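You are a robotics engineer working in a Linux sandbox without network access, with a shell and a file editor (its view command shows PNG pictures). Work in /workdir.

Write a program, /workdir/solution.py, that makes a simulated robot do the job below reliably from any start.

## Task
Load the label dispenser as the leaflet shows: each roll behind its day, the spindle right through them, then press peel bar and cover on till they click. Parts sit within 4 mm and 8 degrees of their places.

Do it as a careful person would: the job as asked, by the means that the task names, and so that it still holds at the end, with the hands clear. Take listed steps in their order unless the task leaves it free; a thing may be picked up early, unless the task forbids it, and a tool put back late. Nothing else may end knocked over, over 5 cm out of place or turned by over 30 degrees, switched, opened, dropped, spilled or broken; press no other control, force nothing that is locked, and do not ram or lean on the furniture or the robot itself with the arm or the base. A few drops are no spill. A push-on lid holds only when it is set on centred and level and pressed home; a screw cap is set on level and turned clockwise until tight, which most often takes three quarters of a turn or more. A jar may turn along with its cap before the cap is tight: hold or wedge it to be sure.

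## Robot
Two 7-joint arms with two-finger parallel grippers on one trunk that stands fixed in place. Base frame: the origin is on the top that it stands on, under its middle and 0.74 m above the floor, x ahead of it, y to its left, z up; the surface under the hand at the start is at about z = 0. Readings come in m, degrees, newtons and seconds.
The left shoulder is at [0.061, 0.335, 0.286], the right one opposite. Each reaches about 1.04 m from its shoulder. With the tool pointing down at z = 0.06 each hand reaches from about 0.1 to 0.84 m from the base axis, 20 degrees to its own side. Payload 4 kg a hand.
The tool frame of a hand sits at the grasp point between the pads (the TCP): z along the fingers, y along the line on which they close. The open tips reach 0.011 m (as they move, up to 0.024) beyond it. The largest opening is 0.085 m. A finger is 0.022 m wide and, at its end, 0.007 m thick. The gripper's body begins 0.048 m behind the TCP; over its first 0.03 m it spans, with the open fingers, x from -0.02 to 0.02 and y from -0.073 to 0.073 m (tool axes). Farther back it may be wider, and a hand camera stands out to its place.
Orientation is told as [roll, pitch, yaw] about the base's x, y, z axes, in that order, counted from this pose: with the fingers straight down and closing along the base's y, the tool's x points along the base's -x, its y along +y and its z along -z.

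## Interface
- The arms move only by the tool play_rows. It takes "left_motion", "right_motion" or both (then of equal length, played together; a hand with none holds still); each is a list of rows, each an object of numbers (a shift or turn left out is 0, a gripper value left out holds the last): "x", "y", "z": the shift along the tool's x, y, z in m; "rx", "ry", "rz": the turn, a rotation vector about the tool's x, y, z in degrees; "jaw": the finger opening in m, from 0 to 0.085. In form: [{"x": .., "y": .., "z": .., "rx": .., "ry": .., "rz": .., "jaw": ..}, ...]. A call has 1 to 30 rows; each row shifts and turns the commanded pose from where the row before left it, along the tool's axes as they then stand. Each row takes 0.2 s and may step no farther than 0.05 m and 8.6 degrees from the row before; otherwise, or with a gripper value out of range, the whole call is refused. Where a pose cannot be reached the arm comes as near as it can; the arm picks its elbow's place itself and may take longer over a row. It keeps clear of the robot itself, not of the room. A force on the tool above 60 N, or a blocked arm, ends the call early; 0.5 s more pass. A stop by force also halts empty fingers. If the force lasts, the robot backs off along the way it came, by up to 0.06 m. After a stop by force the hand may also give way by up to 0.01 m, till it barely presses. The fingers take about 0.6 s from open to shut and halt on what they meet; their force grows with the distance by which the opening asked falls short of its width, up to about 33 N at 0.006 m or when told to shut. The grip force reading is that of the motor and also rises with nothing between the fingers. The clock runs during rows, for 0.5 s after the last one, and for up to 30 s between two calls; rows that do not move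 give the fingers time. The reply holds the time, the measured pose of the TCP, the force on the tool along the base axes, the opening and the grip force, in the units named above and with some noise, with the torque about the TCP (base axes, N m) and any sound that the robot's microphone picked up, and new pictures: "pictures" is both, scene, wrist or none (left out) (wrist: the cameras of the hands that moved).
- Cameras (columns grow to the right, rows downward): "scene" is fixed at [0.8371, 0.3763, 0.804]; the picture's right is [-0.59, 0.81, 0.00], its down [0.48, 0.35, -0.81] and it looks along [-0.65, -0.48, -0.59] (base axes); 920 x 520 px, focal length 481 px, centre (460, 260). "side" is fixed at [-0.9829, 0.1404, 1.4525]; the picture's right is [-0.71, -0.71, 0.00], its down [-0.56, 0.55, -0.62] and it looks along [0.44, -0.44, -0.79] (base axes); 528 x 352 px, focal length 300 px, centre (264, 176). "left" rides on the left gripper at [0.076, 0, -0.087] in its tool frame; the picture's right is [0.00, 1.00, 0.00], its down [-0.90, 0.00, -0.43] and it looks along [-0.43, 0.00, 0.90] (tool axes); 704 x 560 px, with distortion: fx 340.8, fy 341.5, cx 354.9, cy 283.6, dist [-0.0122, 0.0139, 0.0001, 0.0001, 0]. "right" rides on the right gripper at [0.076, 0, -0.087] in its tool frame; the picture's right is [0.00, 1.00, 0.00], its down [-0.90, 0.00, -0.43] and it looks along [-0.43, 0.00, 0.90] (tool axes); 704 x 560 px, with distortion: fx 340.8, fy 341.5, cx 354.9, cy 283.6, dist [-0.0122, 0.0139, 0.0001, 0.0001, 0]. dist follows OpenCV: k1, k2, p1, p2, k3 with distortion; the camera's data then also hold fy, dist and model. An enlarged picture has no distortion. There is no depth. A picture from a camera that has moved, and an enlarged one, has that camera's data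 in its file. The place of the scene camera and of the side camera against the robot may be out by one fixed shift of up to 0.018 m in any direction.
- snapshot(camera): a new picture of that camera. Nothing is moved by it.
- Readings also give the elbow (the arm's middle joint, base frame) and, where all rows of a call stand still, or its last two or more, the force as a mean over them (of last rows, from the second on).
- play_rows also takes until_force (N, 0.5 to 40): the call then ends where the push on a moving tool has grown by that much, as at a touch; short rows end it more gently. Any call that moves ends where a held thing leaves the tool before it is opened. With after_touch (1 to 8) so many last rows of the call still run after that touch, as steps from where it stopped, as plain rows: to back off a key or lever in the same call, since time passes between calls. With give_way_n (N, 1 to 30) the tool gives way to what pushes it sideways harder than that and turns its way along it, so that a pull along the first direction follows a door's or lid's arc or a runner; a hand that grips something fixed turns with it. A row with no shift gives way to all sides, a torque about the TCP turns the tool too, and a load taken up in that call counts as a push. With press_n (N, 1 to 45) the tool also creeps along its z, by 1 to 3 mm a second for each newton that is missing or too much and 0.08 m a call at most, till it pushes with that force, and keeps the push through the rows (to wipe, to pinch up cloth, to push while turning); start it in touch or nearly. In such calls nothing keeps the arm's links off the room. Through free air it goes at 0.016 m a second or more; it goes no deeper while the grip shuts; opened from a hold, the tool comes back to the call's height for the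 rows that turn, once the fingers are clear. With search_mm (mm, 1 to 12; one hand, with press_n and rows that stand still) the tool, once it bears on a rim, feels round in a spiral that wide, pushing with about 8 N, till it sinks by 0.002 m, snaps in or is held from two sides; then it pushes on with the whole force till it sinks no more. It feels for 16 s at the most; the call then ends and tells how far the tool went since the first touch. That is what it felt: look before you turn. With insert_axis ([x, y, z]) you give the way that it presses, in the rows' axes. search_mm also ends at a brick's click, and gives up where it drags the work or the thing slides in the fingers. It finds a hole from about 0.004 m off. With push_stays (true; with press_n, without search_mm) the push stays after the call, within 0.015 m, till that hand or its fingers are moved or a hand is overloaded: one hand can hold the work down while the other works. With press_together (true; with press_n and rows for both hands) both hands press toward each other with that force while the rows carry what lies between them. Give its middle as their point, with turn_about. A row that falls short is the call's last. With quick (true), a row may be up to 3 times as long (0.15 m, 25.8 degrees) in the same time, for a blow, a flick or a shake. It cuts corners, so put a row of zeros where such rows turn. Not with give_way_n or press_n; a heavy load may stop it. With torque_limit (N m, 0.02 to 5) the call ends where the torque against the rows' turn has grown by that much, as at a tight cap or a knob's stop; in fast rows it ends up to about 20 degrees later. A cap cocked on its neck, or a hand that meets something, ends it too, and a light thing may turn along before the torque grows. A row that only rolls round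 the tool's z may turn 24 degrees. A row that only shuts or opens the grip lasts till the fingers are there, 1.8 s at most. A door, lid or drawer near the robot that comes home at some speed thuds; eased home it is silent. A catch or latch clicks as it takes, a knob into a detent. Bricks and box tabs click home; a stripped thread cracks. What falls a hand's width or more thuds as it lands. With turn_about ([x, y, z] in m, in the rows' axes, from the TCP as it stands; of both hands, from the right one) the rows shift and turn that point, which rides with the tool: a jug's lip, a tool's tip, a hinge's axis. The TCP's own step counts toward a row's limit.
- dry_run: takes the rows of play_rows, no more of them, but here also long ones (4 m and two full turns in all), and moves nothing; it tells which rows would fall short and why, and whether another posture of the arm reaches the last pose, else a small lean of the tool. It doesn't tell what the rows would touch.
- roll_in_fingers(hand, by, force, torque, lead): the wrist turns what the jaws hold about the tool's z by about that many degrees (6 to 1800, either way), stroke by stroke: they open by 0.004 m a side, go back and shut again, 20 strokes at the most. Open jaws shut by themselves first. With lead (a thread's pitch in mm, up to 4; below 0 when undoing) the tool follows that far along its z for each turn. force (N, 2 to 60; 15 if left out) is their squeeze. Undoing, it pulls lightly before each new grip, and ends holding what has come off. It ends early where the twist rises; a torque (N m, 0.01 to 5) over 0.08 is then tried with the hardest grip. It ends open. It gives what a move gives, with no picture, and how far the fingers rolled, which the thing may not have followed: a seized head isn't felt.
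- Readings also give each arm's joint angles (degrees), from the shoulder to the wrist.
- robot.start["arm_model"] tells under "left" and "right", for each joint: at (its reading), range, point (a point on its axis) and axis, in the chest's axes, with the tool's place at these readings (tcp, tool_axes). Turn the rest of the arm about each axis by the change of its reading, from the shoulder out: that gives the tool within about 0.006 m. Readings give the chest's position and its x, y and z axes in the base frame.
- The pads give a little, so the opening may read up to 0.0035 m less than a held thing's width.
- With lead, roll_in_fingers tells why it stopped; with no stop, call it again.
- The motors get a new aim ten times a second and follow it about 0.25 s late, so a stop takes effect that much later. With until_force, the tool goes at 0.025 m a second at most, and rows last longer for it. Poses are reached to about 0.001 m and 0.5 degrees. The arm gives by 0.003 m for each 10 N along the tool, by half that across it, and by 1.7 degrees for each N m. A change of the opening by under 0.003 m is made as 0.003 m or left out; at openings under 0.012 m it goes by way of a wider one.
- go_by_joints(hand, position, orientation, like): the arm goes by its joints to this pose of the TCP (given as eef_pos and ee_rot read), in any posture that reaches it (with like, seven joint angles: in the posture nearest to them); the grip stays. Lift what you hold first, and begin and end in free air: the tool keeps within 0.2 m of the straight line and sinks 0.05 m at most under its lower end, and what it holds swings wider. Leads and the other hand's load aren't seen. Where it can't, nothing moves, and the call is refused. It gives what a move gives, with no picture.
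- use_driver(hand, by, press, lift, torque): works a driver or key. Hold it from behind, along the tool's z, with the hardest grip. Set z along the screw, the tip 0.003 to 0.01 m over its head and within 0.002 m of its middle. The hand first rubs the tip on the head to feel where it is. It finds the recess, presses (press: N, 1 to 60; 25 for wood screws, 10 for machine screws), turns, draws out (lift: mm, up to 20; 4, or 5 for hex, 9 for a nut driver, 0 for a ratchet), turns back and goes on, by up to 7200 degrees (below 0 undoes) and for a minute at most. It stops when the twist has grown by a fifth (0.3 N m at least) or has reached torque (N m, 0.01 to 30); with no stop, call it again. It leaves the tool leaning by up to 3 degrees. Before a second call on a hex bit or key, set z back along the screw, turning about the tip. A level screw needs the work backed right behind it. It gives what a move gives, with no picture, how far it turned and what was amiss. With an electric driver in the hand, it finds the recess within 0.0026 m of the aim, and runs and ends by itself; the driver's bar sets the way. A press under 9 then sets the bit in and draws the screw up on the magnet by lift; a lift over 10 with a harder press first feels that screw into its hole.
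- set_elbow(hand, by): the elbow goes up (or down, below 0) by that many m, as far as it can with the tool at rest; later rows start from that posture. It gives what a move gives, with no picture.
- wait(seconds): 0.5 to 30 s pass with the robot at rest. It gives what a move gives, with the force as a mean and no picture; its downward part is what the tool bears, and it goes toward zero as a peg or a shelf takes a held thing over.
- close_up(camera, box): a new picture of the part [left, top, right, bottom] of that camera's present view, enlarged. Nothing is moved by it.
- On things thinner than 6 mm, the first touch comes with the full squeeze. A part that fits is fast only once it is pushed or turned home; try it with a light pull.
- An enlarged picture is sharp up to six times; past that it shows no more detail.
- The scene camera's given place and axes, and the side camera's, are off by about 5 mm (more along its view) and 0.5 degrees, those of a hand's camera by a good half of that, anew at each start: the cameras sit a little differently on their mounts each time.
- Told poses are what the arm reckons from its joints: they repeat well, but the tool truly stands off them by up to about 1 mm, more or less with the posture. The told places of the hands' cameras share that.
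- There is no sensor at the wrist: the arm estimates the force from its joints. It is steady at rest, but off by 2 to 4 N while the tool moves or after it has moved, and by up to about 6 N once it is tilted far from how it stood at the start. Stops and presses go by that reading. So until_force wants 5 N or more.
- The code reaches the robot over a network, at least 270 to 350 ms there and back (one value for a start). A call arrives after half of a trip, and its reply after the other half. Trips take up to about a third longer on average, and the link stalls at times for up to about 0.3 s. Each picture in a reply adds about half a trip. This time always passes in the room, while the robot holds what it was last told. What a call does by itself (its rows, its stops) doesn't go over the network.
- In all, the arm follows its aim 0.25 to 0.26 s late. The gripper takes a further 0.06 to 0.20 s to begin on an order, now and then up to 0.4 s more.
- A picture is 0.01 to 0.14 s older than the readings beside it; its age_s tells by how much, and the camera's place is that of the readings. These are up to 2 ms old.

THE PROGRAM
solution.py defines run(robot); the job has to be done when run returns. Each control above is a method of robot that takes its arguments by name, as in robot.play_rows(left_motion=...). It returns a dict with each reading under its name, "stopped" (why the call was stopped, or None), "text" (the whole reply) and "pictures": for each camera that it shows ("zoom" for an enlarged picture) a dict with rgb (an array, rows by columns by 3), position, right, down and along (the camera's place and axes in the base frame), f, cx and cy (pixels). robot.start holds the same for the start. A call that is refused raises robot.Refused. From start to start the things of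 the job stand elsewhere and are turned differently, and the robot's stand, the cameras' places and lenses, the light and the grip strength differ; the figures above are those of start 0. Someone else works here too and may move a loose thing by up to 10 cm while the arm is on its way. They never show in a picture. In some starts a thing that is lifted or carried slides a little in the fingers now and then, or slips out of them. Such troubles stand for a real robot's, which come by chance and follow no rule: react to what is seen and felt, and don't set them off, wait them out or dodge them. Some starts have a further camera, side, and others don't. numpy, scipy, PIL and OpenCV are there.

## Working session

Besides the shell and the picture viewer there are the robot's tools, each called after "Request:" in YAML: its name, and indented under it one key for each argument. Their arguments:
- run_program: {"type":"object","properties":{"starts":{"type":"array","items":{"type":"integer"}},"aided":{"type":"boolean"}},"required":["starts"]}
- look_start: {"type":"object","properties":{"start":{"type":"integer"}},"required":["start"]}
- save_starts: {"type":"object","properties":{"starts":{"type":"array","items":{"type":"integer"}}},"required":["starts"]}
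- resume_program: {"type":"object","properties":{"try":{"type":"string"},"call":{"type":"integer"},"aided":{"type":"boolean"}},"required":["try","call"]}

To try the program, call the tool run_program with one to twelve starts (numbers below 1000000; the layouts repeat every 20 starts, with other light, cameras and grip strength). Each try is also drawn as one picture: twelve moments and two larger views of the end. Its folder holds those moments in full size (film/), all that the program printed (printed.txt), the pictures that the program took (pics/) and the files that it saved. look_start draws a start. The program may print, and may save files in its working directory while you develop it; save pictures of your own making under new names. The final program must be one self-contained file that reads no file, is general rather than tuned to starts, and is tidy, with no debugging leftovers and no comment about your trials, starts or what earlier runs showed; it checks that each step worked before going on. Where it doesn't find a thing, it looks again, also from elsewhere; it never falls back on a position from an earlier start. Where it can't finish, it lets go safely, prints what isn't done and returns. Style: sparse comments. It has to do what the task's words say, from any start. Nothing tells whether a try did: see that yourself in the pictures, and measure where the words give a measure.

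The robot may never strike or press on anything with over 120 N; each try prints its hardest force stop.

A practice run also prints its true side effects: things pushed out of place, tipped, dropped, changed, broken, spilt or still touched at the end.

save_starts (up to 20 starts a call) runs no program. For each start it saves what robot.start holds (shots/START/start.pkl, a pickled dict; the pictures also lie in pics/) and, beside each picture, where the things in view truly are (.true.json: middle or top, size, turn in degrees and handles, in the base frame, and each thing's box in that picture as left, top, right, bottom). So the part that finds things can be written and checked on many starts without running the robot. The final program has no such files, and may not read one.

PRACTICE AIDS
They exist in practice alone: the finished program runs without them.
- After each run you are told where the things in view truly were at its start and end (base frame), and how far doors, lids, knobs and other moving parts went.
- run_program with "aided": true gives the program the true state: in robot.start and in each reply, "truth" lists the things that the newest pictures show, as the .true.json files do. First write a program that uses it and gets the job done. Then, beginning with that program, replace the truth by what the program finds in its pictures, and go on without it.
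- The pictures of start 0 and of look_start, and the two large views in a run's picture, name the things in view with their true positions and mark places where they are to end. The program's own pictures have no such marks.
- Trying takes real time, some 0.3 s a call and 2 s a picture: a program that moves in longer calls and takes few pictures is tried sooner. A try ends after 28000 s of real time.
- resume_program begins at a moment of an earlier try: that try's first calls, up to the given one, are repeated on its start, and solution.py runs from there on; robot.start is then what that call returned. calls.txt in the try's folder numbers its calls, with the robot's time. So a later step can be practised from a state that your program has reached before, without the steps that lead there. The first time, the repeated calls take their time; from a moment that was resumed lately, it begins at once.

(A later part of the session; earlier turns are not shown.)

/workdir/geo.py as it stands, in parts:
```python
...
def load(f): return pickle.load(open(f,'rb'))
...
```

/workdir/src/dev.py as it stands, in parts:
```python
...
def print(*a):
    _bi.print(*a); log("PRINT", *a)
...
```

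```bash
cd /workdir && cat src/d_job.py src/e_run.py
```

```text
# ---------------------------------------------------------------- the job

CARRY = 0.07        # a carried part's lowest point
LOOKOUTS = [(x, y) for x in (0.3, 0.2, 0.42) for y in (0.3, -0.3, 0.0, 0.15, -0.15, 0.45, -0.45, 0.6, -0.6)]


def levelled(pose):
    """The same place and x axis, with y horizontal."""
    y = unit(np.cross(Z, pose[:3, 0])) if abs(pose[2, 0]) < 0.999 else pose[:3, 1]
    return pose_of(pose[:3, 3], np.stack([pose[:3, 0], y, np.cross(pose[:3, 0], y)], 1))


def offset(pose, place):
    """Shift (m) of a part in the axes of its place, and the angle between their x axes."""
    local = inv(place) @ pose
    return local[:3, 3], np.degrees(np.arccos(min(abs(local[0, 0]), 1)))


class Job:
    def __init__(self, robot):
        self.robot = robot
        self.hands = self.left, self.right = Hand(robot, "left"), Hand(robot, "right")
        self.dispenser = Dispenser()
        self.rolls = [Roll(day) for day in range(7)]
        self.spindle, self.bar, self.cover = Spindle(), PeelBar(), Cover()
        self.parts = [*self.rolls, self.spindle, self.bar, self.cover]
        self.clutter = np.zeros((0, 2))
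        self.calibrated = set()

    def use(self, hand):
        """Take the other hand out of the way."""
        for other in self.hands:
            if other is not hand and not other.held:
                other.park()
        return hand

    def hand_for(self, point, preferred):
        return self.use(preferred if preferred.side * point[1] > -0.17 else self.hands[preferred is self.left])

    # ---- finding

    def survey(self):
        """Look over both sides for the dispenser and for what stands round it."""
        views = [self.use(hand).look_at((0.3, hand.side * 0.22, 0), 0.4, 0) for hand in (self.right, self.left)]
        pose, quality = max((find_dispenser(self.dispenser, view) for view in views), key=lambda found: found[1])
        if quality > 0.35:
            self.dispenser.pose = at_height(pose, PLATE_TOP)
        self.clutter = np.array([view.at_level(pixel, 0.008)[:2] for view in views
                                 for blob in view.blobs("wood", 0.008, 30e-4)
                                 for pixel in cv2.convexHull(blob.astype(np.float32))[:, 0]]).reshape(-1, 2)
        return views

    def see_dispenser(self, hand):
        """Measure the dispenser's pose as this hand reckons it."""
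        dispenser = self.dispenser
        near = dispenser.pose[:2, 3] if dispenser.pose is not None else (0.3, 0)
        for spot in [None, near, *sorted(LOOKOUTS, key=lambda spot: np.hypot(*np.subtract(spot, near)))[:8]]:
            pose = dispenser.pose
            if spot is not None:
                pose, quality = find_dispenser(dispenser, self.use(hand).look_at((*spot, 0), 0.38, 0))
            if pose is None:
                continue
            pose = at_height(pose, PLATE_TOP)
            target = apply(pose, (0, -0.02, 0))
            view = self.use(hand).look_at(target, 0.27, 5, apply(pose, dispenser.corners * (1, 1, 0)))
            pose, quality = fit(dispenser, pose, [view], (6, 6, 0.7 if hand in self.calibrated else 4, 0, 0, 2), (7, 4, 2, 1))
            if quality > 0.5:
                dispenser.pose = pose
                return view
        raise Failed("the dispenser is not to be seen")

    def calibrate(self, hand):
        self.see_dispenser(hand)
        pose = self.dispenser.pose
        points = apply(pose, box_corners((-0.11, 0.11), (-0.065, 0.04), (0,)))
        views = [hand.look_at(pose[:3, 3], 0.29, slant, points, yaw) for yaw, slant in ((20, 0), (190, 10), (110, 20))]
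        pose = calibrate(hand, self.dispenser, pose, views)
        if pose is None:
            raise Failed("the dispenser does not show well")
        self.dispenser.pose = pose
        self.calibrated.add(hand)

    def inspect(self, part, guess):
        """Measure a part from two sides near where it is thought to be."""
        middle = apply(guess, part.corners.mean(0))
        hand = self.hand_for(middle, self.left if part in self.rolls else self.right)
        region = np.concatenate([apply(guess, part.corners) + d for d in box_corners((-0.02, 0.02), (-0.02, 0.02), (0,))])
        distance = 0.24 if part in self.rolls else 0.28
        slant, swing = (28, np.eye(4)) if part in self.rolls else (0, self.swing_out(hand, guess, 28))
        first = hand.look_at(middle, distance, slant, region, swing=swing)
        found = [fit(part, guess, [first], part.slack, (4, 3, 2, 1.5))]
        if found[0][1] < 0.8:
            found += spot_part(part, first)
        pose, quality = max(found, key=lambda found: found[1])
        if quality < 0.4:
            return None
        second = hand.look_at(apply(pose, part.corners.mean(0)), distance, 0, apply(pose, part.corners))
        pose, quality = fit(part, pose, [first, second], (6, 6, 8, 0, 5, 5), (6, 4, 2, 1.5))
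        return (hand, levelled(pose)) if quality > 0.55 else None

    @staticmethod
    def swing_out(hand, pose, degrees):
        """A turn about a part's long axis that takes the hand away from its shoulder."""
        axis = pose[:3, 0]
        return turn(axis, degrees * np.sign(np.cross(axis, Z) @ (pose[:3, 3] - hand.shoulder)))

    def find(self, part):
        """Gives the hand that is to take the part, and the part's pose."""
        found = self.inspect(part, part.pose) if part.pose is not None else None
        near = part.pose[:2, 3] if part.pose is not None else (0.3, 0.3 if part in self.rolls else -0.3)
        spots = [near, *sorted(LOOKOUTS, key=lambda spot: np.hypot(*np.subtract(spot, near)))]
        while not found and spots:
            spot = np.r_[spots.pop(0), 0.02]
            hand = self.hand_for(spot, self.left if part in self.rolls else self.right)
            view = hand.look_at(spot, 0.36, 15, spot + box_corners((-0.15, 0.15), (-0.17, 0.17), (0,)))
            for other in self.parts:
                if other is not part and other.pose is None and (other in self.rolls) == (part in self.rolls):
                    other.pose = next((pose for pose, quality in spot_part(other, view) if quality > 0.5), None)
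            for pose in best_distinct([(quality, pose) for pose, quality in spot_part(part, view)], 0.3, 2):
                found = found or self.inspect(part, pose)
        if not found:
            raise Failed("it is not to be seen")
        part.pose = found[1]
        return found

    # ---- the dispenser's place

    def working_pose(self):
        """Between the boards, with the Sunday end toward the right hand."""
        def merit(pose):
            room = np.linalg.norm(self.clutter - pose[:2, 3], axis=1).min(initial=0.17)
            return room - 0.1 * gap(pose, self.dispenser.pose)[0]
        return max((flat(0.255, y, PLATE_TOP, -90) for y in np.arange(-0.15, 0.22, 0.005)), key=merit)

    def stand_dispenser(self):
        dispenser = self.dispenser
        self.see_dispenser(self.left)
        start, goal = dispenser.pose, self.working_pose()
        distance, angle = gap(start, goal)
        if distance < 0.015 and angle < 3:
            return
        sweep = wrap(yaw_of(goal) - yaw_of(start))
        count = int(abs(sweep) / 4) + 1
        turning = [shift(z=0.015) @ goal @ turn(Z, sweep * (k / count - 1)) for k in range(count + 1)]

        def strain(option):
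            hand, grip = option
            tools = [pose @ grip for pose in [start, *turning]]
            cramped = -min(0, *(hand.ease(tool) for tool in tools))
            return max(abs(hand.twist(tool)) for tool in tools) + 50 * cramped + 20 * (hand is self.right)

        hand, grip = min(product(self.hands, (dispenser.grip, dispenser.grip @ turn(Z, 180))), key=strain)
        self.use(hand).travel(shift(z=0.07) @ start @ grip, jaw=0.08)
        for height in (0.03, 0.0):
            if hand.feel(shift(z=height) @ start @ grip) > 0.003:
                raise Failed("the fingers met something")
            if fit(dispenser, start, [hand.look()], (2, 2, 1, 0, 0, 1))[1] < 0.3:
                raise Failed("it has been moved")
        hand.held, hand.origin = dispenser, hand.aim
        if abs(hand.set_jaw(0) - dispenser.width) > 0.005:
            raise Failed("the grip missed")
        hand.line(shift(z=0.015) @ hand.aim, 0.004)
        hand.line(turning[0] @ grip, 0.008)
        hand.origin, dispenser.pose = None, goal
        hand.play([pose @ grip for pose in turning])
        hand.line(goal @ grip, 0.003)
        self.release(hand, 0.08)
        self.see_dispenser(hand)
        if gap(dispenser.pose, goal)[0] > 0.015:
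            raise Failed("it did not end where it should")

    # ---- taking and letting go

    def grips(self, part):
        """Ways to hold a part: the tool's pose in the part's frame."""
        above = tip_reach(part.width) - part.depth
        return [turn(X, lean) @ turn(Y, pitch) @ turn(Z, flip) @ shift(-part.along, 0, above) @ TOOL_DOWN
                for pitch, lean, flip in product(part.pitches, part.leans, (0, 180))]

    def choose_grip(self, hand, part, pose):
        seat = self.dispenser.pose @ part.seat
        if part.reversible and (inv(seat) @ pose)[0, 0] < 0:
            pose = pose @ turn(Z, 180)

        def cost(grip):
            tool, placed = pose @ grip, seat @ grip
            lean = np.degrees(np.linalg.norm(yaw_and_lean(tool)[1]))
            return 1000 * (not hand.reaches(tool)) + lean + 2 * abs(np.degrees(np.arcsin(grip[0, 2]))) \
                + 0.02 * (abs(hand.twist(tool)) + abs(hand.twist(placed))) + 5 * (placed[1, 0] * hand.side > 0)

        grip = min(self.grips(part), key=cost)
        if cost(grip) > 1000:
            raise Failed("it lies out of reach")
        return pose, grip

    def pick(self, part):
        hand, pose = self.find(part)
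        pose, grip = self.choose_grip(hand, part, pose)
        hover = pose @ grip @ shift(z=-0.075)
        hand.travel(at_height(hover, max(hover[2, 3], safe_height(hover))), jaw=part.width + part.margin)
        for height in (0.04, 0.0):
            if hand.feel(pose @ grip @ shift(z=-height), step=0.008) > 0.003:
                raise Failed("the fingers met something")
            view = hand.look(apply(pose, part.corners))
            seen, quality = fit(part, pose, [view], (2, 2, 1, 0, 0.5, 1.5), (3, 2, 1))
            if quality < 0.4 or gap(seen, pose)[0] > 0.005:
                raise Failed("it has been moved")
            pose = seen
        hand.held, hand.origin = part, hand.aim
        if abs(hand.set_jaw(0) - part.width) > 0.004:
            raise Failed("the grip missed")
        hand.holds = inv(hand.pose) @ pose
        hand.holds[1, 3] = 0
        lowest = apply(pose, part.corners)[:, 2].min()
        hand.line(shift(z=0.012) @ hand.aim, 0.004)
        hand.line(shift(z=CARRY - 0.012 - lowest) @ hand.aim, 0.012)
        return hand

    def release(self, hand, opening, height=0.075):
        hand.held = None
        hand.set_jaw(min(opening, 0.085))
        hand.line(shift(z=0.012) @ hand.aim, 0.006)
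        hand.line(shift(z=height - 0.012) @ hand.aim, 0.02)

    def let_go_safely(self):
        for hand in self.hands:
            thing = hand.held
            if thing and hand.opening > 0.004:
                if hand.origin is not None and gap(hand.aim, hand.origin)[0] > 0.02:
                    hand.rise(hand.origin[2, 3] + 0.065)
                    hand.travel(at_height(hand.origin, hand.aim[2, 3]))
                hand.feel(at_height(hand.aim, 0.02) if hand.origin is None else hand.origin)
                self.release(hand, thing.width + 0.012)
            elif thing:
                thing.pose = pose_of((*hand.aim[:2, 3], thing.pose[2, 3]), thing.pose[:3, :3])
                hand.held = None
            hand.rise(0.14)

    # ---- the steps

    def bring_over(self, hand, part, height):
        """Hold a part above its seat and look at both; gives the tool's pose that seats it."""
        goal = self.over_seat(hand, self.dispenser.pose @ part.seat)
        hand.travel(at_height(goal, max(goal[2, 3] + height, hand.aim[2, 3])), pace=0.8)
        if hand.aim[2, 3] > goal[2, 3] + height + 0.005 and hand.feel(shift(z=height) @ goal, step=0.008) > 0.003:
            raise Failed("something is in the way")
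        view = hand.look()
        held, quality = fit(part, view.tool @ hand.holds, [view], (4, 1, 3, 0, 4, 1), (5, 3, 2, 1))
        if quality < 0.45:
            raise Failed("it has shifted in the fingers")
        hand.holds = inv(view.tool) @ held
        pose, quality = fit(self.dispenser, self.dispenser.pose, [view], (1.5, 1.5, 0.3, 0, 0, 0.1))
        if quality < 0.25:
            raise Failed("the dispenser has been moved")
        return self.over_seat(hand, pose @ part.seat)

    def load_roll(self, roll):
        hand = self.pick(roll)
        goal = self.bring_over(hand, roll, 0.063)
        hand.line(shift(z=0.03) @ goal, 0.012)
        if hand.feel(shift(z=-0.001) @ goal, 6, 0.004) > 0.007:
            raise Failed("it does not go down into its bay")
        roll.pose = self.dispenser.pose @ roll.seat
        self.dispenser.empty = False
        self.release(hand, roll.width + 0.01)
        if not self.seated(roll, [self.see_dispenser(hand)]):
            raise Failed("it does not sit in its bay")

    def seated(self, part, views):
        seat = self.dispenser.pose @ part.seat
        part.among_others = True
        pose, quality = fit(part, seat, views, (3, 3, 3, 0, 2, 2), (4, 3, 2, 1))
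        part.among_others = False
        away, angle = offset(pose, seat)
        return quality > 0.4 and np.linalg.norm(away) < 0.004 and angle < 6

    def insert_spindle(self):
        spindle, dispenser = self.spindle, self.dispenser
        hand = self.pick(spindle)
        other = self.hands[hand is self.left]
        back = shift(-(spindle.tip - 0.013 + 0.03))
        start = self.over_seat(hand, dispenser.pose @ spindle.seat @ back, True)
        hand.travel(at_height(start, hand.aim[2, 3]), pace=0.7)
        hand.feel(start)
        for _ in range(3):
            held = hand.pose @ hand.holds
            target = apply(held, (0.19, 0, 0))
            region = np.r_[apply(held, spindle.corners), apply(dispenser.pose, box_corners((0, 0.11), (-0.065, 0), (0,)))]
            views = [other.look_at(target, 0.27, -8, region, swing=turn(Y, degrees)) for degrees in (38, 0)]
            for view in views:
                view.hide(hand.pose, hand.opening)
            held, quality = fit(spindle, held, views, (3, 2, 3, 0, 4, 1), (14, 8, 4, 2))
            dispenser.pose, seen = fit(dispenser, dispenser.pose, views, (3, 3, 0.7, 0, 0, 0.3), (4, 2, 1))
            hand.holds = inv(hand.pose) @ held
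            wanted = dispenser.pose @ spindle.seat @ back
            miss = apply(inv(wanted) @ held, [(0, 0, 0), (spindle.tip, 0, 0)])[:, 1:]
            log('miss', miss * 1000, self.robot.truth.get('roll spindle'))
            if abs(miss).max() < 0.001:
                break
            hand.line(self.over_seat(hand, wanted, True), 0.003)
        other.park()
        goal = hand.aim @ hand.holds @ inv(back) @ inv(hand.holds)
        for k in range(1, 9):
            left = hand.feel(hand.aim @ hand.holds @ shift(min(0.04, gap(hand.aim, goal)[0] + 0.003)) @ inv(hand.holds), 8)
            log('to go', gap(hand.aim, goal)[0])
            if left > 0.001: break
        hand.look()
        self.release(hand, spindle.width + 0.008)

    def press_on(self, part):
        self.see_dispenser(self.right)
        hand = self.pick(part)
        goal = self.bring_over(hand, part, 0.03)
        log('left to go', hand.feel(goal, 8, 0.004))
        hand.look()
        hand.play([hand.aim] * 10, press_n=15)
        log('left to go', (hand.pose - goal)[:3, 3])
        hand.play([hand.aim] * 10, press_n=35)
        log('left to go', (hand.pose - goal)[:3, 3])
        hand.look()
        self.release(hand, part.width + 0.008)

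    @staticmethod
    def over_seat(hand, seat, keep=False):
        """The tool's pose that brings a round part to its seat with the jaws as level as the arm allows."""
        if not isinstance(hand.held, (Roll, Spindle)):
            return seat @ inv(hand.holds)
        if keep:
            return seat @ turn(X, -10 * np.sign(seat[0, 1]) - np.degrees(np.arctan(inv(hand.holds)[2, 1] / inv(hand.holds)[1, 1]))) @ inv(hand.holds)
        closing = inv(hand.holds)[:3, 1]
        level = -np.degrees(np.arctan(closing[2] / closing[1]))
        poses = [seat @ turn(X, level + lean) @ inv(hand.holds) for lean in (0, 3, -3, 6, -6, 9, -9)]
        return next((pose for pose in poses if hand.ease(pose) > -1), max(poses, key=hand.ease))

    def attempt(self, what, step, *arguments):
        for _ in range(4):
            try:
                return step(*arguments)
            except Failed as trouble:
                print(f"{what}: {trouble}")
                self.let_go_safely()
        raise Failed(what)

    def prepare(self):
        for hand in self.hands:
            hand.line(at_height(hand.aim, max(hand.aim[2, 3], 0.32)), 0.03)
            hand.elbow_up(hand.home)
        self.survey()
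        for hand in (self.right, self.left):
            self.attempt("camera check", self.calibrate, hand)
        self.attempt("dispenser", self.stand_dispenser)

    def work(self):
        self.prepare()
        for roll in self.rolls:
            self.attempt(roll.name, self.load_roll, roll)
            roll.done = True


def run(robot):
    job = Job(robot)
    try:
        job.work()
    except Failed:
        print("Not done:", ", ".join(part.name for part in job.parts if not part.done))
    for hand in job.hands:
        hand.park()
```

```bash
cd /workdir && cat src/dev.py mk.py x.py lg.py show.py offline.py
```

```text
# ======== development only
import pickle as _pk, time as _tm, traceback as _tb, builtins as _bi, sys as _sys
_log = open("log.txt", "a")
def log(*a):
    _bi.print(*a, file=_log); _log.flush()
def print(*a):
    _bi.print(*a); log("PRINT", *a)
def fmt(p):
    return "%s yaw %.2f tilt %.2f" % (np.round(p[:3, 3] * 1000, 1), yaw_of(p), np.degrees(np.arcsin(np.clip(p[2, 0], -1, 1))))
class Spy:
    def __init__(self, robot):
        self.r = robot; self.start = robot.start; self.Refused = robot.Refused; self.n = 0; self.truth = {t['name']: t for t in robot.start.get('truth') or []}
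    def __getattr__(self, name):
        f = getattr(self.r, name)
        def call(**kw):
            self.n += 1
            try:
                r = f(**kw)
            except self.Refused as e:
                log("   #%d %s REFUSED %s" % (self.n, name, e)); self.n -= 1; raise
            for t in r.get('truth') or []: self.truth[t['name']] = t
            h = kw.get('hand') or ('left' if 'left_motion' in kw else 'right' if 'right_motion' in kw else None)
            if h and h + '_eef_pos' in r:
                extra = [l for l in r['text'].split('\n') if not l.startswith(('t:', 'left_', 'right_', 'chest', 'left joints', 'right joints', 'truth'))]
                extra = ' | '.join(extra).replace('; the commanded pose is now the measured one', '').replace('the force on the tool changed by as much as was asked', 'TOUCH')
                log("   #%d t=%.0f %s %s %s %s F%s w%.1f j%s %s" % (self.n, r['t'], h[0], np.round(np.array(r[h + '_eef_pos']) * 1000, 1), r[h + '_ee_rot'], {k: v for k, v in kw.items() if 'motion' not in k and k not in ('hand', 'like', 'position', 'orientation')} or '', r[h + '_contact_force'], r[h + '_gripper_width'] * 1000, ' '.join(str(int(j)) for j in r[h + '_joint angles']), extra))
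            return r
        return call
_view_init = View.__init__
_count = [0]
_job = [None]
def _state():
    j = _job[0]
    if j is None: return None
    return dict(model=j.robot.start.get('arm_model'), chest=j.robot.start.get('chest position'), hands={h.name: {k: (getattr(v, 'name', None) if k == 'held' else v) for k, v in vars(h).items() if k in ('mount', 'gain', 'bracket', 'held', 'holds', 'origin', 'aim', 'shoulder')} for h in j.hands},
                things={t.name: {k: v for k, v in vars(t).items() if k in ('pose', 'done', 'empty')} for t in [j.dispenser, *j.parts]}, clutter=j.clutter)
def _spy_init(self, hand, picture):
    _view_init(self, hand, picture)
    _count[0] += 1; self.index = _count[0]
    log("   view %d (call %d)" % (self.index, hand.robot.n))
    pic = dict(picture); pic['rgb'] = cv2.imencode('.png', picture['rgb'])[1]
    _pk.dump(dict(picture=pic, name=hand.name, opening=hand.opening, bracket=hand.bracket, mount=hand.mount, gain=hand.gain, truth=dict(hand.robot.truth), state=_state(), call=hand.robot.n, lens={k: v for k, v in hand.lens.items() if k != 'rgb'}), open("v%03d.pkl" % self.index, "wb"))
View.__init__ = _spy_init
_fit = fit
def fit(thing, pose, views, slack, *a):
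    p, q = _fit(thing, pose, views, slack, *a)
    who = _sys._getframe(1).f_code.co_name
    if who not in ('spot_part', 'find_dispenser', '<listcomp>', 'calibrate'):
        log("fit %s in %s v%s: %s q=%.2f moved %s" % (thing.name, who, [v.index for v in views], fmt(p), q, np.round(to_step(inv(pose) @ p) * [1e3, 1e3, 1e3, 57.3, 57.3, 57.3], 1)))
    return p, q
_job_init = Job.__init__
def _spy_job(self, robot):
    _job_init(self, robot); _job[0] = self
Job.__init__ = _spy_job
def restore(job, state):
    things = {t.name: t for t in [job.dispenser, *job.parts]}
    for n, d in state['things'].items():
        for k, v in d.items(): setattr(things[n], k, v)
    for h in job.hands:
        for k, v in state['hands'][h.name].items():
            if k != 'aim': setattr(h, k, things.get(v) if k == 'held' else v)
        job.calibrated.add(h)
    job.clutter = state['clutter']
_run = run
def run(robot):
    robot = Spy(robot)
    t0 = _tm.process_time()
    try:
        if 'STATE' in globals():
            robot.start.setdefault('arm_model', STATE['model'])
            job = Job(robot); restore(job, STATE)
            experiment(job, robot)
        else:
            _run(robot)
    except Exception:
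        log(_tb.format_exc()); raise
    finally:
        log('cpu %.0f s' % (_tm.process_time() - t0))
import sys,pickle,base64
# mk.py [final] | [run view experiment.py]
src=''.join(open(f'src/{p}.py').read() for p in ('a_base','b_view','b2_models','c_hand','d_job','e_run'))
if len(sys.argv)>1 and sys.argv[1]=='final': pass
else:
    src+=open('src/dev.py').read()
    if len(sys.argv)>3:
        d=pickle.load(open(f'runs/{sys.argv[1]}/v{int(sys.argv[2]):03d}.pkl','rb'))
        print('state at call',d['call'])
        src+='\nimport base64\nSTATE=_pk.loads(base64.b64decode(%r))\n'%base64.b64encode(pickle.dumps(d['state']))+open(sys.argv[3]).read()
compile(src,'s','exec')
open('solution.py','w').write(src)
def experiment(job, robot):
    L, R = job.hands
    job.rolls[6].done = True
    v = job.see_dispenser(L)
    log([job.seated(r, [v]) for r in job.rolls])
    job.insert_spindle()
    job.see_dispenser(R)
    job.press_on(job.bar)
    job.press_on(job.cover)
    job.see_dispenser(R)
    R.look_at(apply(job.dispenser.pose, (0, 0, 0.03)), 0.27, 0, apply(job.dispenser.pose, job.dispenser.corners), swing=turn(Y, 45))
    R.park()
import sys,re
# lg.py run [from_call to_call] : compact log
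L=open(f'runs/{sys.argv[1]}/log.txt').read().split('\n'); a,b=(int(sys.argv[2]),int(sys.argv[3])) if len(sys.argv)>3 else (0,10**6); n=0
for l in L:
    m=re.match(r'   #(\d+)',l)
    if m: n=int(m[1])
    if a<=n<=b and not l.startswith('   view'):
        l=re.sub(r'; the commanded pose now.*?got','',l).replace("'until_force'",'uf').replace('stopped in ','').replace(' (left hand)','').replace(' (right hand)','')
        print(re.sub(r' +',' ',l)[:330])
import sys,pickle,cv2,numpy as np
def im(run,i):
    d=pickle.load(open(f'runs/{run}/v{i:03d}.pkl','rb')); return cv2.imdecode(d['picture']['rgb'],1)[:,:,::-1]
def sheet(ims,cols,w,out='tmp/a.png'):
    h=int(w*560/704); ims=[cv2.resize(np.ascontiguousarray(i),(w,h),interpolation=cv2.INTER_AREA) for i in ims]
    while len(ims)%cols: ims.append(ims[0]*0)
    cv2.imwrite(out,np.vstack([np.hstack(ims[i:i+cols]) for i in range(0,len(ims),cols)]))
if __name__=='__main__':
    # show.py cols width run:i,i,i ...
    ims=[]
    for a in sys.argv[3:]:
        r,l=a.split(':'); ims+=[im(r,int(i)) for i in l.split(',')]
    sheet(ims,int(sys.argv[1]),int(sys.argv[2]))
import pickle,glob,cv2,numpy as np,types
def core(*parts):
    ns={}
    src=''.join(open(f'src/{p}.py').read() for p in parts)
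    open('tmp/core.py','w').write(src)
    exec(compile(src,'tmp/core.py','exec'),ns); return ns
def rec(run,i):
    d=pickle.load(open(f'runs/{run}/v{i:03d}.pkl','rb')); d['picture']['rgb']=cv2.imdecode(d['picture']['rgb'],1); return d
def mkview(ns,run,i,hands=None):
    d=rec(run,i)
    h=hands.get(d['name']) if hands is not None else None
    if h is None:
        h=types.SimpleNamespace(name=d['name'],bracket=d['bracket'],mount=d['mount'],gain=d.get('gain'),lens=d['lens'])
        if hands is not None: hands[d['name']]=h
    h.opening=d['opening']
    v=ns['View'](h,d['picture']); v.truth=d['truth']; return v
def draw(ns,view,items):
    im=np.ascontiguousarray(view.lens['rgb'][:,:,::-1]).copy()
    im[view.clear<.5]=im[view.clear<.5]*.5+np.array([60,0,60])
    for thing,pose in items:
        if pose is None: continue
        for p,t,o,c in thing.edges(ns['apply'](ns['inv'](pose),view.eye)):
            q,n,f,vis=view.find_edges(ns['apply'](pose,p),t@pose[:3,:3].T,o@pose[:3,:3].T,c,0.0015)
            P=view.project(ns['apply'](pose,p))
            for a,b,ff,vv in zip(P,q,f,vis):
                if vv: cv2.circle(im,tuple(((a-.5)*16).astype(int)),16,(0,255,0) if ff and np.linalg.norm(a-b)<2*max(.5,view.scale(pose[:3,3])*2e-4) else (255,0,255),-1,cv2.LINE_AA,4)
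    return im
```

```bash
cd /workdir && ls runs && python3 lg.py 015_start0 | tail -70
```

```text
002_start0
003_start0
004_start0
005_start1
006_start1
006_start11
006_start13
006_start16
006_start2
006_start7
007_start1
008_start1
009_start1
010_start1
011_start1
012_start0
013_start0
014_start0
015_start0
to go 0.2179999999999989
 #39 t=427 r [ 284.3 -337.9 51.2] [-10.1, 4.3, -91.4] {uf: 8} F[1.2, -1.6, -1.5] w19.6 j-5 27 2 136 -9 26 104 
to go 0.17799999999999663
 #40 t=430 r [ 285.3 -298. 52. ] [-10.2, 4.3, -91.4] {uf: 8} F[-2.5, -1.7, -2.3] w19.6 j1 27 0 136 -11 26 98 
to go 0.13799999999999446
 #41 t=432 r [ 285.7 -258.7 51.7] [-10.2, 4.3, -91.4] {uf: 8} F[1.2, -1.2, -0.7] w19.6 j8 28 -1 136 -13 25 91 
to go 0.09799999999999226
 #42 t=435 r [ 285.8 -218.8 51.9] [-10.1, 4.3, -91.5] {uf: 8} F[-0.5, 0.2, -2.3] w19.6 j15 28 -2 134 -14 26 85 
to go 0.05799999999999001
 #43 t=438 r [ 286.3 -178.7 52.4] [-10.2, 4.3, -91.4] {uf: 8} F[-1.8, -1.6, -1.4] w19.6 j23 29 0 131 -17 27 81 
to go 0.017999999999987807
 #44 t=439 r [ 286.5 -160.2 52.8] [-10.2, 4.1, -91.3] {uf: 8} F[0.8, -6.4, 1.4] w19.6 j27 29 0 130 -17 28 77 
to go 0.003000000000002276
 #45 t=441 r [ 286.4 -159.9 52.8] [-10.1, 4.2, -91.3] {uf: 8} F[-0.1, 0.8, -1.6] w19.6 j27 29 0 130 -17 28 77 row 2: TOUCH
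 #46 t=442 r [ 286.4 -159.8 52.8] [-10.1, 4.2, -91.3] {uf: 8} F[-0.1, 0.0, 0.5] w19.6 j26 29 0 130 -17 28 77 row 2: TOUCH
to go 0.0025840365837119933
 #48 t=444 r [ 286.3 -159.8 52.7] [-10.1, 4.2, -91.3] F[-0.2, 0.6, 0.2] w27.5 j26 29 0 130 -17 28 77 
 #49 t=445 r [ 286.3 -160. 64.8] [-10.0, 4.2, -91.3] F[-1.1, -0.9, -1.8] w27.5 j27 27 0 129 -16 30 76 
 #50 t=446 r [ 286. -159.8 127.7] [-10.0, 4.2, -91.2] F[0.2, 1.0, -1.1] w27.5 j28 18 1 126 -12 43 71 
 #51 t=449 r [245. -34.6 165.5] [-3.0, 15.2, -90.7] F[1.4, -0.8, -1.1] w85.1 j40 11 -7 126 -19 34 58 
fit dispenser in see_dispenser v[14]: [256.5 -29.6 7.4] yaw -89.83 tilt 0.00 q=0.73 moved [ 2.1 -3.5 0.4 0. 0. 1.1]
 #53 t=451 r [242. -35.6 165.4] [-2.8, 14.8, -90.6] F[0.6, 0.0, -0.8] w85.1 j41 11 -7 126 -19 33 56 
fit dispenser in see_dispenser v[15]: [256.6 -29.6 7.3] yaw -89.84 tilt 0.00 q=0.78 moved [-0.1 0.1 0.3 0. 0. -0. ]
 #55 t=455 r [ 422.5 -353.9 168.3] [-30.3, 22.0, -103.1] F[0.3, -1.1, -0.8] w85.1 j-11 39 10 88 -21 87 112 
fit peel bar in inspect v[16]: [ 348.4 -318. 23.3] yaw -90.01 tilt 1.53 q=1.00 moved [ 0. 1.6 2.5 -0. -0.1 0.7]
 #57 t=458 r [ 346.4 -352.2 188.9] [-0.1, 24.8, -90.2] F[-0.1, 0.1, 0.1] w85.1 j-20 14 8 121 -27 60 136 
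fit peel bar in inspect v[16, 17]: [ 347. -320.1 21.1] yaw -90.87 tilt -0.02 q=0.90 moved [ 2.1 -1.3 -2.2 0. 1.5 -0.9]
 #59 t=461 r [ 347.2 -290.2 116.8] [-0.1, -0.2, -90.6] F[0.3, -0.7, 0.1] w23.6 j19 16 14 130 -7 33 89 
 #60 t=463 r [ 347.2 -290. 82.6] [-0.1, -0.1, -90.6] {uf: 7} F[-0.1, -0.7, -1.5] w23.6 j17 21 11 133 -9 25 92 
fit peel bar in pick v[18]: [ 346.6 -319.6 23. ] yaw -90.90 tilt -0.20 q=0.92 moved [-0.5 -0.4 1.9 -0. 0.2 -0. ]
 #62 t=466 r [ 346.4 -289.3 44.3] [-0.1, -0.1, -90.6] {uf: 7} F[-0.4, 0.2, 0.1] w23.6 j13 28 7 135 -12 16 94 
fit peel bar in pick v[19]: [ 346.4 -319.6 23.8] yaw -90.89 tilt -0.08 q=0.89 moved [-0. -0.2 0.8 0. -0.1 0. ]
 #64 t=467 r [ 346.6 -289.5 44.5] [0.0, -0.1, -90.6] F[-0.4, 0.2, -0.2] w12.1 j13 28 7 135 -12 16 94 
 #65 t=469 r [ 346.9 -289.7 56.1] [0.0, -0.1, -90.6] F[1.3, -0.2, -1.2] w12.1 j14 26 8 134 -11 19 93 
 #66 t=470 r [ 346.7 -289.6 98.2] [0.0, -0.1, -90.6] F[-0.4, 0.6, -1.4] w12.1 j17 19 11 132 -7 29 90 
 #67 t=474 r [2.249e+02 1.000e-01 9.650e+01] [0.1, -0.3, -89.7] F[-0.5, -0.6, -0.7] w12.1 j71 26 11 118 -7 36 35 
 #68 t=476 r [225.3 -0.6 71. ] [0.1, -0.3, -89.7] {uf: 7} F[-0.2, -0.5, -0.1] w12.1 j70 29 9 119 -8 31 35 
fit peel bar in bring_over v[20]: [225.6 -28. 51.7] yaw -89.72 tilt 0.44 q=0.95 moved [-1.7 0.7 1.3 -0. -0.3 0.3]
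fit dispenser in bring_over v[20]: [256.8 -29.2 7.8] yaw -89.89 tilt 0.00 q=0.59 moved [-0.4 0.2 0.5 0. 0. -0. ]
 #70 t=479 r [225.6 -1.3 48. ] [0.1, -0.5, -89.7] {uf: 8} F[0.0, 0.2, 0.6] w12.1 j69 33 8 120 -9 27 36 row 8: TOUCH
 #71 t=480 r [225.6 -1.3 47.8] [0.1, 0.4, -89.8] {uf: 8} F[1.2, -0.3, 1.9] w12.1 j69 32 8 121 -10 26 37 row 2: TOUCH
left to go 0.006479185999020818
 #73 t=484 r [225.8 -0.3 44.8] [0.2, 0.7, -89.8] {'press_n': 15} F[-0.7, -1.7, 14.8] w12.1 j68 33 7 121 -10 25 37 
left to go [-7.09821112e-05 6.94281586e-04 3.46629385e-03]
 #74 t=487 r [226.1 -0.5 44. ] [0.2, 0.5, -89.8] {'press_n': 35} F[-2.0, -7.4, 34.6] w12.1 j68 33 7 121 -10 25 37 heard: snap
left to go [0.00022902 0.00049428 0.00266629]
 #76 t=489 r [226.1 -0.5 44. ] [0.2, 0.5, -89.8] F[-0.9, -0.1, 1.2] w20.0 j68 33 7 121 -10 25 37 
 #77 t=490 r [225.3 -1.4 41.8] [0.2, 0.4, -89.8] F[-1.0, -0.5, -2.0] w20.0 j68 33 7 121 -9 24 36 
Traceback (most recent call last):
 File "solution.py", line 1255, in run
 experiment(job, robot)
 ~~~~~~~~~~^^^^^^^^^^^^
 File "solution.py", line 1272, in experiment
 job.press_on(job.bar)
 ~~~~~~~~~~~~^^^^^^^^^
 File "solution.py", line 1135, in press_on
 self.release(hand, part.width + 0.008)
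 ~~~~~~~~~~~~^^^^^^^^^^^^^^^^^^^^^^^^^^
 File "solution.py", line 1036, in release
 hand.line(shift(z=0.012) @ hand.aim, 0.006)
 ~~~~~~~~~^^^^^^^^^^^^^^^^^^^^^^^^^^^^^^^^^^
 File "solution.py", line 723, in line
 return self.play(poses, jaw, **options)
 ~~~~~~~~~^^^^^^^^^^^^^^^^^^^^^^^
 File "solution.py", line 711, in play
 raise Failed(f"the {self.name} arm did not get there")
<run_path>.Failed: the right arm did not get there

cpu 4 s
```

```bash
cd /workdir && ls runs/015_start0 | head -50; cat runs/015_start0/printed.txt | tail -20; ls start0 start0/pics
```

```text
calls.txt
film
film.png
log.txt
pics
printed.txt
solution.py
v001.pkl
v002.pkl
v003.pkl
v004.pkl
v005.pkl
v006.pkl
v007.pkl
v008.pkl
v009.pkl
v010.pkl
v011.pkl
v012.pkl
v013.pkl
v014.pkl
v015.pkl
v016.pkl
v017.pkl
v018.pkl
v019.pkl
v020.pkl
v021.pkl
v022.pkl
  File "solution.py", line 1255, in run
    experiment(job, robot)
    ~~~~~~~~~~^^^^^^^^^^^^
  File "solution.py", line 1272, in experiment
    job.press_on(job.bar)
    ~~~~~~~~~~~~^^^^^^^^^
  File "solution.py", line 1135, in press_on
    self.release(hand, part.width + 0.008)
    ~~~~~~~~~~~~^^^^^^^^^^^^^^^^^^^^^^^^^^
  File "solution.py", line 1036, in release
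    hand.line(shift(z=0.012) @ hand.aim, 0.006)
    ~~~~~~~~~^^^^^^^^^^^^^^^^^^^^^^^^^^^^^^^^^^
  File "solution.py", line 723, in line
    return self.play(poses, jaw, **options)
           ~~~~~~~~~^^^^^^^^^^^^^^^^^^^^^^^
  File "solution.py", line 711, in play
    raise Failed(f"the {self.name} arm did not get there")
<run_path>.Failed: the right arm did not get there
start0:
pics

start0/pics:
000_left.json
000_left.png
000_right.json
000_right.png
000_scene.json
000_scene.png
000_side.json
000_side.png
```

View /workdir/runs/015_start0/film.png

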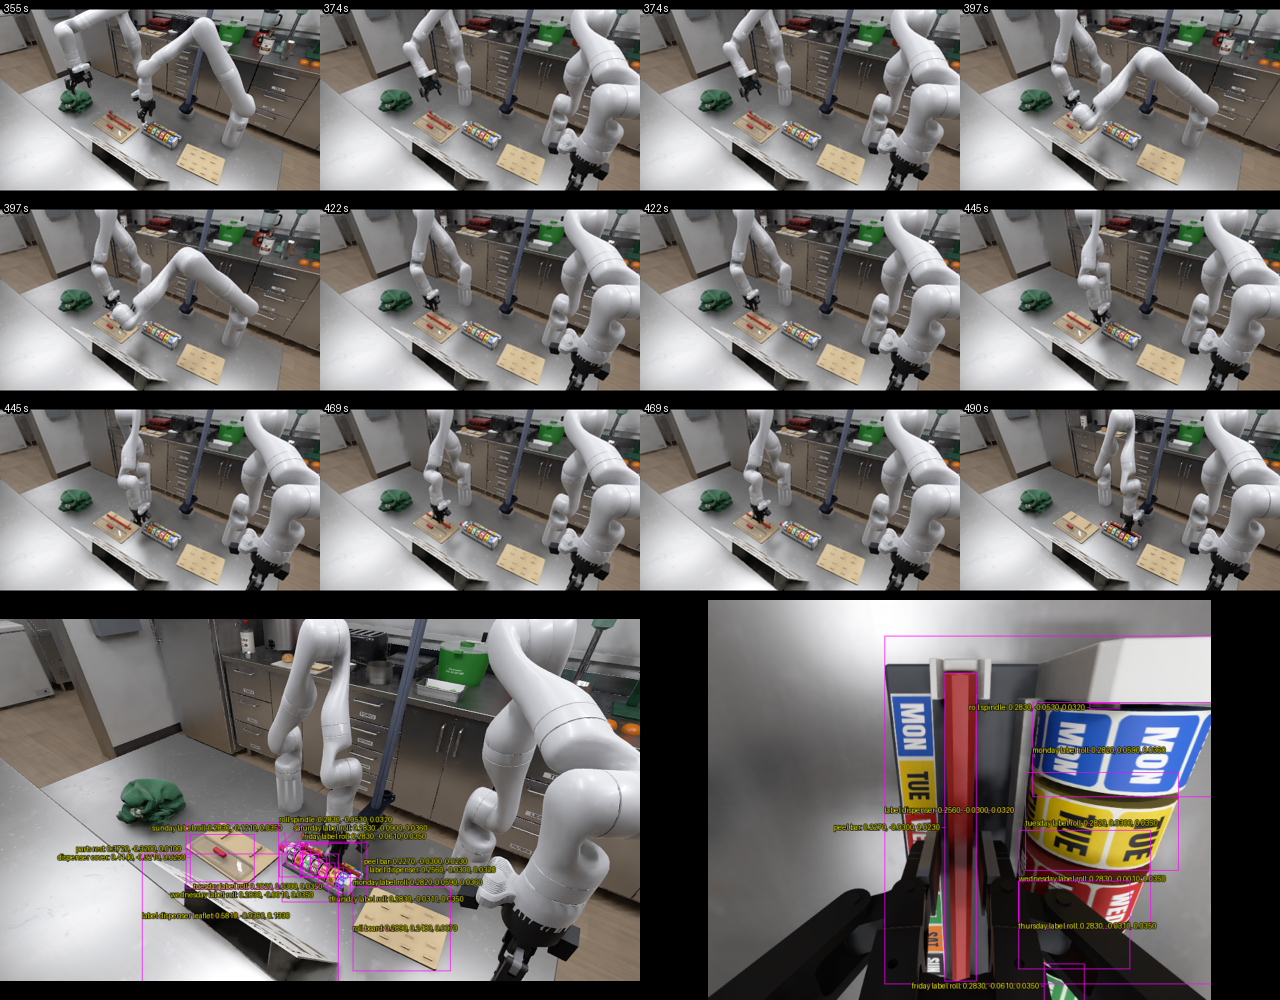

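```bash
cd /workdir && python3 lg.py 015_start0 | head -62 | cut -c1-260; python3 - <<'E'
import json
d=json.load(open('shots/0/pics/000_scene.true.json')) if __import__('os').path.exists('shots/0/pics/000_scene.true.json') else None
import glob; print(glob.glob('shots/0/*/*')[:12])
E
```

```text
 #3 t=359 l [231.2 -14.2 168.1] [-0.1, 20.5, 89.9] F[-0.7, 0.5, 0.9] w85.1 j52 12 -1 127 -27 26 59 
fit dispenser in see_dispenser v[1]: [257.9 -30.5 7.4] yaw -90.59 tilt 0.00 q=0.75 moved [ 0.3 1.2 0.4 0. 0. -0.8]
fit Monday roll in seated v[1]: [285.8 60. 34.9] yaw -90.48 tilt -1.98 q=0.74 moved [ 0.1 0.4 -0.9 0. 2. 0.1]
fit Tuesday roll in seated v[1]: [284.4 28.3 39. ] yaw -90.78 tilt -0.24 q=0.76 moved [ 1.5 -0.7 3.3 0. 0.2 -0.2]
fit Wednesday roll in seated v[1]: [284.8 -2. 37.9] yaw -90.85 tilt -1.27 q=0.72 moved [ 1.5 0. 2.1 0. 1.3 -0.3]
fit Thursday roll in seated v[1]: [281.7 -32. 37.5] yaw -89.92 tilt -0.28 q=0.80 moved [ 1.2 -2.8 1.8 0. 0.3 0.7]
fit Friday roll in seated v[1]: [284.9 -61.8 38.6] yaw -90.49 tilt 0.38 q=0.72 moved [ 0.7 0.7 2.8 0. -0.4 0.1]
fit Saturday roll in seated v[1]: [283.8 -90.9 38.6] yaw -90.28 tilt 0.17 q=0.65 moved [-0.5 -0.1 2.8 -0. -0.2 0.3]
fit Sunday roll in seated v[1]: [ 283.9 -121.7 37.3] yaw -89.99 tilt 0.71 q=0.73 moved [-0.1 0.3 1.6 -0. -0.7 0.6]
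[np.True_, np.True_, np.True_, np.True_, np.True_, np.True_, np.True_]
 #5 t=365 l [448.8 449.8 281.2] [0.0, -0.2, 90.0] F[-0.4, -0.1, 1.2] w85.1 j6 15 31 94 -8 71 116 
 #6 t=368 r [ 353.1 -262.5 260. ] [-13.1, 8.2, -92.2] F[0.6, -1.1, -0.5] w85.1 j0 11 -3 105 -8 75 88 
 #8 t=371 r [ 388.8 -353.5 170.1] [-30.6, 22.5, -102.8] F[0.7, 0.7, -0.3] w85.1 j-18 36 0 94 -16 83 109 
fit spindle in inspect v[3]: [ 312.4 -433.7 22.4] yaw 89.71 tilt 0.43 q=0.76 moved [-1.5 -1.2 -0. 0. -0.3 0.5]
 #10 t=374 r [ 311.3 -355.2 188. ] [0.0, 25.1, -90.0] F[1.4, 0.8, -0.3] w85.1 j-33 11 -1 125 -24 59 137 
fit spindle in inspect v[3, 4]: [ 311. -435. 19.9] yaw 89.22 tilt 3.14 q=0.73 moved [-0.7 0.7 -1.3 -0. -2.8 0.2]
 #12 t=377 r [ 310.8 -440.1 111.7] [0.1, 3.2, -90.6] F[0.4, 0.6, -0.5] w26.8 j-24 16 3 132 -7 32 123 
 #13 t=379 r [ 310.7 -437.9 76.9] [0.1, 3.2, -90.6] {uf: 7} F[-0.8, -0.1, -0.4] w26.8 j-25 22 1 135 -8 24 124 
fit spindle in pick v[5]: [ 310.9 -431.8 23. ] yaw 89.23 tilt 3.25 q=0.84 moved [ 3.4 0.1 2.9 0. -0.1 0. ]
 #15 t=382 r [ 309.9 -431.9 39.8] [0.0, 3.2, -90.6] {uf: 7} F[-0.2, -0.1, -0.3] w26.8 j-26 28 0 137 -9 15 124 
fit spindle in pick v[6]: [ 310.7 -430.4 24.2] yaw 89.20 tilt 3.28 q=0.83 moved [ 1.4 0.2 1.1 -0. -0. -0. ]
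 #17 t=384 r [ 310.3 -432.1 40.1] [0.1, 3.2, -90.6] F[0.2, -0.2, -0.2] w19.6 j-26 28 0 137 -9 15 124 
 #18 t=385 r [ 311. -432.5 53.2] [-0.1, 3.2, -90.6] F[-0.5, -0.4, -4.5] w19.6 j-24 26 1 136 -11 18 126 
 #19 t=387 r [ 310.6 -432.9 96.6] [-0.1, 3.1, -90.6] F[-1.0, -0.4, -3.4] w19.6 j-22 18 3 134 -8 29 122 
 #20 t=388 r [ 283.1 -419.5 96.4] [-10.1, 0.1, -90.6] F[0.8, -0.2, -1.5] w19.6 j-11 20 8 132 0 37 108 
 #21 t=391 r [ 283.9 -419.3 52.1] [-10.1, 0.1, -90.6] {uf: 7} F[1.3, 0.4, -0.7] w19.6 j-12 28 7 134 0 27 109 
 #22 t=397 l [ 373.5 -177.8 160.4] [43.2, 25.7, 112.3] F[-1.1, 1.1, 0.5] w85.1 j38 51 5 75 -55 74 69 
 #24 t=400 l [ 277.5 -177.1 190.7] [-0.3, 33.8, 90.0] F[-0.7, 0.4, 0.0] w85.1 j62 24 7 110 -54 25 79 
fit spindle in insert_spindle v[7, 8]: [ 279.1 -420.1 33.9] yaw 89.07 tilt -3.52 q=0.91 moved [-1.7 1.5 -2.7 -0. 3.6 -0.8]
fit dispenser in insert_spindle v[7, 8]: [260.7 -28.4 6.5] yaw -90.85 tilt 0.00 q=0.55 moved [-2.1 2.8 -0.9 0. 0. -0.3]
miss [[ 2.32916626 -0.88665784]
 [ 2.0156221 -15.69237911]] {'name': 'roll spindle', 'centre': [0.281, -0.31, 0.027], 'size': [0.02, 0.02, 0.254], 'yaw': -172.0, 'tilt': 87, 'foot_top_z': [0.007, 0.047]}
 #26 t=402 r [ 286.5 -416.6 53.7] [-10.0, 3.7, -90.5] F[-0.1, 0.3, -1.8] w19.6 j-18 28 3 133 -3 29 114 
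 #27 t=404 l [ 374.1 -174.2 159.2] [43.2, 25.6, 112.4] F[-0.3, 0.7, -0.3] w85.1 j38 50 6 76 -56 74 70 
 #29 t=407 l [ 278.8 -175. 189.4] [-0.1, 33.5, 90.0] F[-0.2, -2.1, 0.9] w85.1 j61 24 7 110 -53 26 78 
fit spindle in insert_spindle v[9, 10]: [ 281.7 -417.2 35. ] yaw 89.37 tilt -0.06 q=0.81 moved [-0.9 -0.1 -0.5 -0. 0.2 0.2]
fit dispenser in insert_spindle v[9, 10]: [260.6 -28.1 5.8] yaw -90.97 tilt 0.00 q=0.64 moved [-0.4 -0.1 -0.7 0. 0. -0.1]
miss [[-1.15740873 0.91094448]
 [ 0.27074927 0.63789487]] {'name': 'roll spindle', 'centre': [0.283, -0.306, 0.035], 'size': [0.02, 0.02, 0.254], 'yaw': 179.0, 'tilt': 90, 'foot_top_z': [0.022, 0.049]}
 #31 t=409 r [ 285.6 -415.8 53.2] [-10.3, 3.8, -91.0] F[0.1, -0.2, -0.4] w19.6 j-18 28 3 133 -3 29 114 
 #32 t=411 l [ 374.7 -173.9 158.3] [43.2, 25.8, 112.5] F[-0.6, 1.5, -1.4] w85.1 j38 50 5 76 -55 74 70 
 #34 t=414 l [ 278.8 -174.7 188.1] [0.2, 33.6, 90.4] F[-0.8, -0.5, 0.5] w85.1 j62 24 7 110 -54 26 79 
fit spindle in insert_spindle v[11, 12]: [ 282.4 -414.1 36.4] yaw 89.27 tilt -0.33 q=0.72 moved [ 2.2 -1.2 2.2 -0. 0.4 0.3]
fit dispenser in insert_spindle v[11, 12]: [260.1 -27.6 5.5] yaw -90.91 tilt 0.00 q=0.66 moved [-0.5 -0.5 -0.2 0. 0. 0.1]
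miss [[-1.81805067 2.59904535]
 [-1.05920365 1.22685308]] {'name': 'roll spindle', 'centre': [0.283, -0.305, 0.035], 'size': [0.02, 0.02, 0.254], 'yaw': 178.0, 'tilt': 91, 'foot_top_z': [0.021, 0.049]}
 #36 t=416 r [ 283.7 -418. 51.5] [-10.1, 4.3, -91.5] F[-1.2, -0.7, -1.6] w19.6 j-18 28 5 133 -5 29 117 
 #37 t=422 l [447. 451.1 280.8] [-0.2, 0.1, 90.0] F[-0.2, -0.6, 0.7] w85.1 j14 17 42 95 -12 72 120 
 #38 t=424 r [ 284.4 -378.1 51.3] [-10.1, 4.2, -91.4] {uf: 8} F[-0.2, -0.8, -1.8] w19.6 j-11 28 3 135 -7 27 111 
to go 0.2179999999999989
 #39 t=427 r [ 284.3 -337.9 51.2] [-10.1, 4.3, -91.4] {uf: 8} F[1.2, -1.6, -1.5] w19.6 j-5 27 2 136 -9 26 104 
to go 0.17799999999999663
 #40 t=430 r [ 285.3 -298. 52. ] [-10.2, 4.3, -91.4] {uf: 8} F[-2.5, -1.7, -2.3] w19.6 j1 27 0 136 -11 26 98 
to go 0.13799999999999446
 #41 t=432 r [ 285.7 -258.7 51.7] [-10.2, 4.3, -91.4] {uf: 8} F[1.2, -1.2, -0.7] w19.6 j8 28 -1 136 -13 25 91 
to go 0.09799999999999226
 #42 t=435 r [ 285.8 -218.8 51.9] [-10.1, 4.3, -91.5] {uf: 8} F[-0.5, 0.2, -2.3] w19.6 j15 28 -2 134 -14 26 85 
to go 0.05799999999999001
 #43 t=438 r [ 286.3 -178.7 52.4] [-10.2, 4.3, -91.4] {uf: 8} F[-1.8, -1.6, -1.4] w19.6 j23 29 0 131 -17 27 81 
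to go 0.017999999999987807
 #44 t=439 r [ 286.5 -160.2 52.8] [-10.2, 4.1, -91.3] {uf: 8} F[0.8, -6.4, 1.4] w19.6 j27 29 0 130 -17 28 77 
to go 0.003000000000002276
['shots/0/pics/000_scene.png', 'shots/0/pics/000_left.json', 'shots/0/pics/000_left.png', 'shots/0/pics/000_side.true.json', 'shots/0/pics/000_scene.json', 'shots/0/pics/000_scene.true.json', 'shots/0/pics/000_right.true.json', 'shots/0/pics/000_right.png', 'shots/0/pics/000_left.true.json', 'shots/0/pics/000_side.json', 'shots/0/pics/000_right.json', 'shots/0/pics/000_side.png']Exception ignored on flushing sys.stdout:
BrokenPipeError: [Errno 32] Broken pipe
```

```bash
cd /workdir && python3 show.py 2 640 015_start0:13,15,6,12
```

```text
(no output)
```

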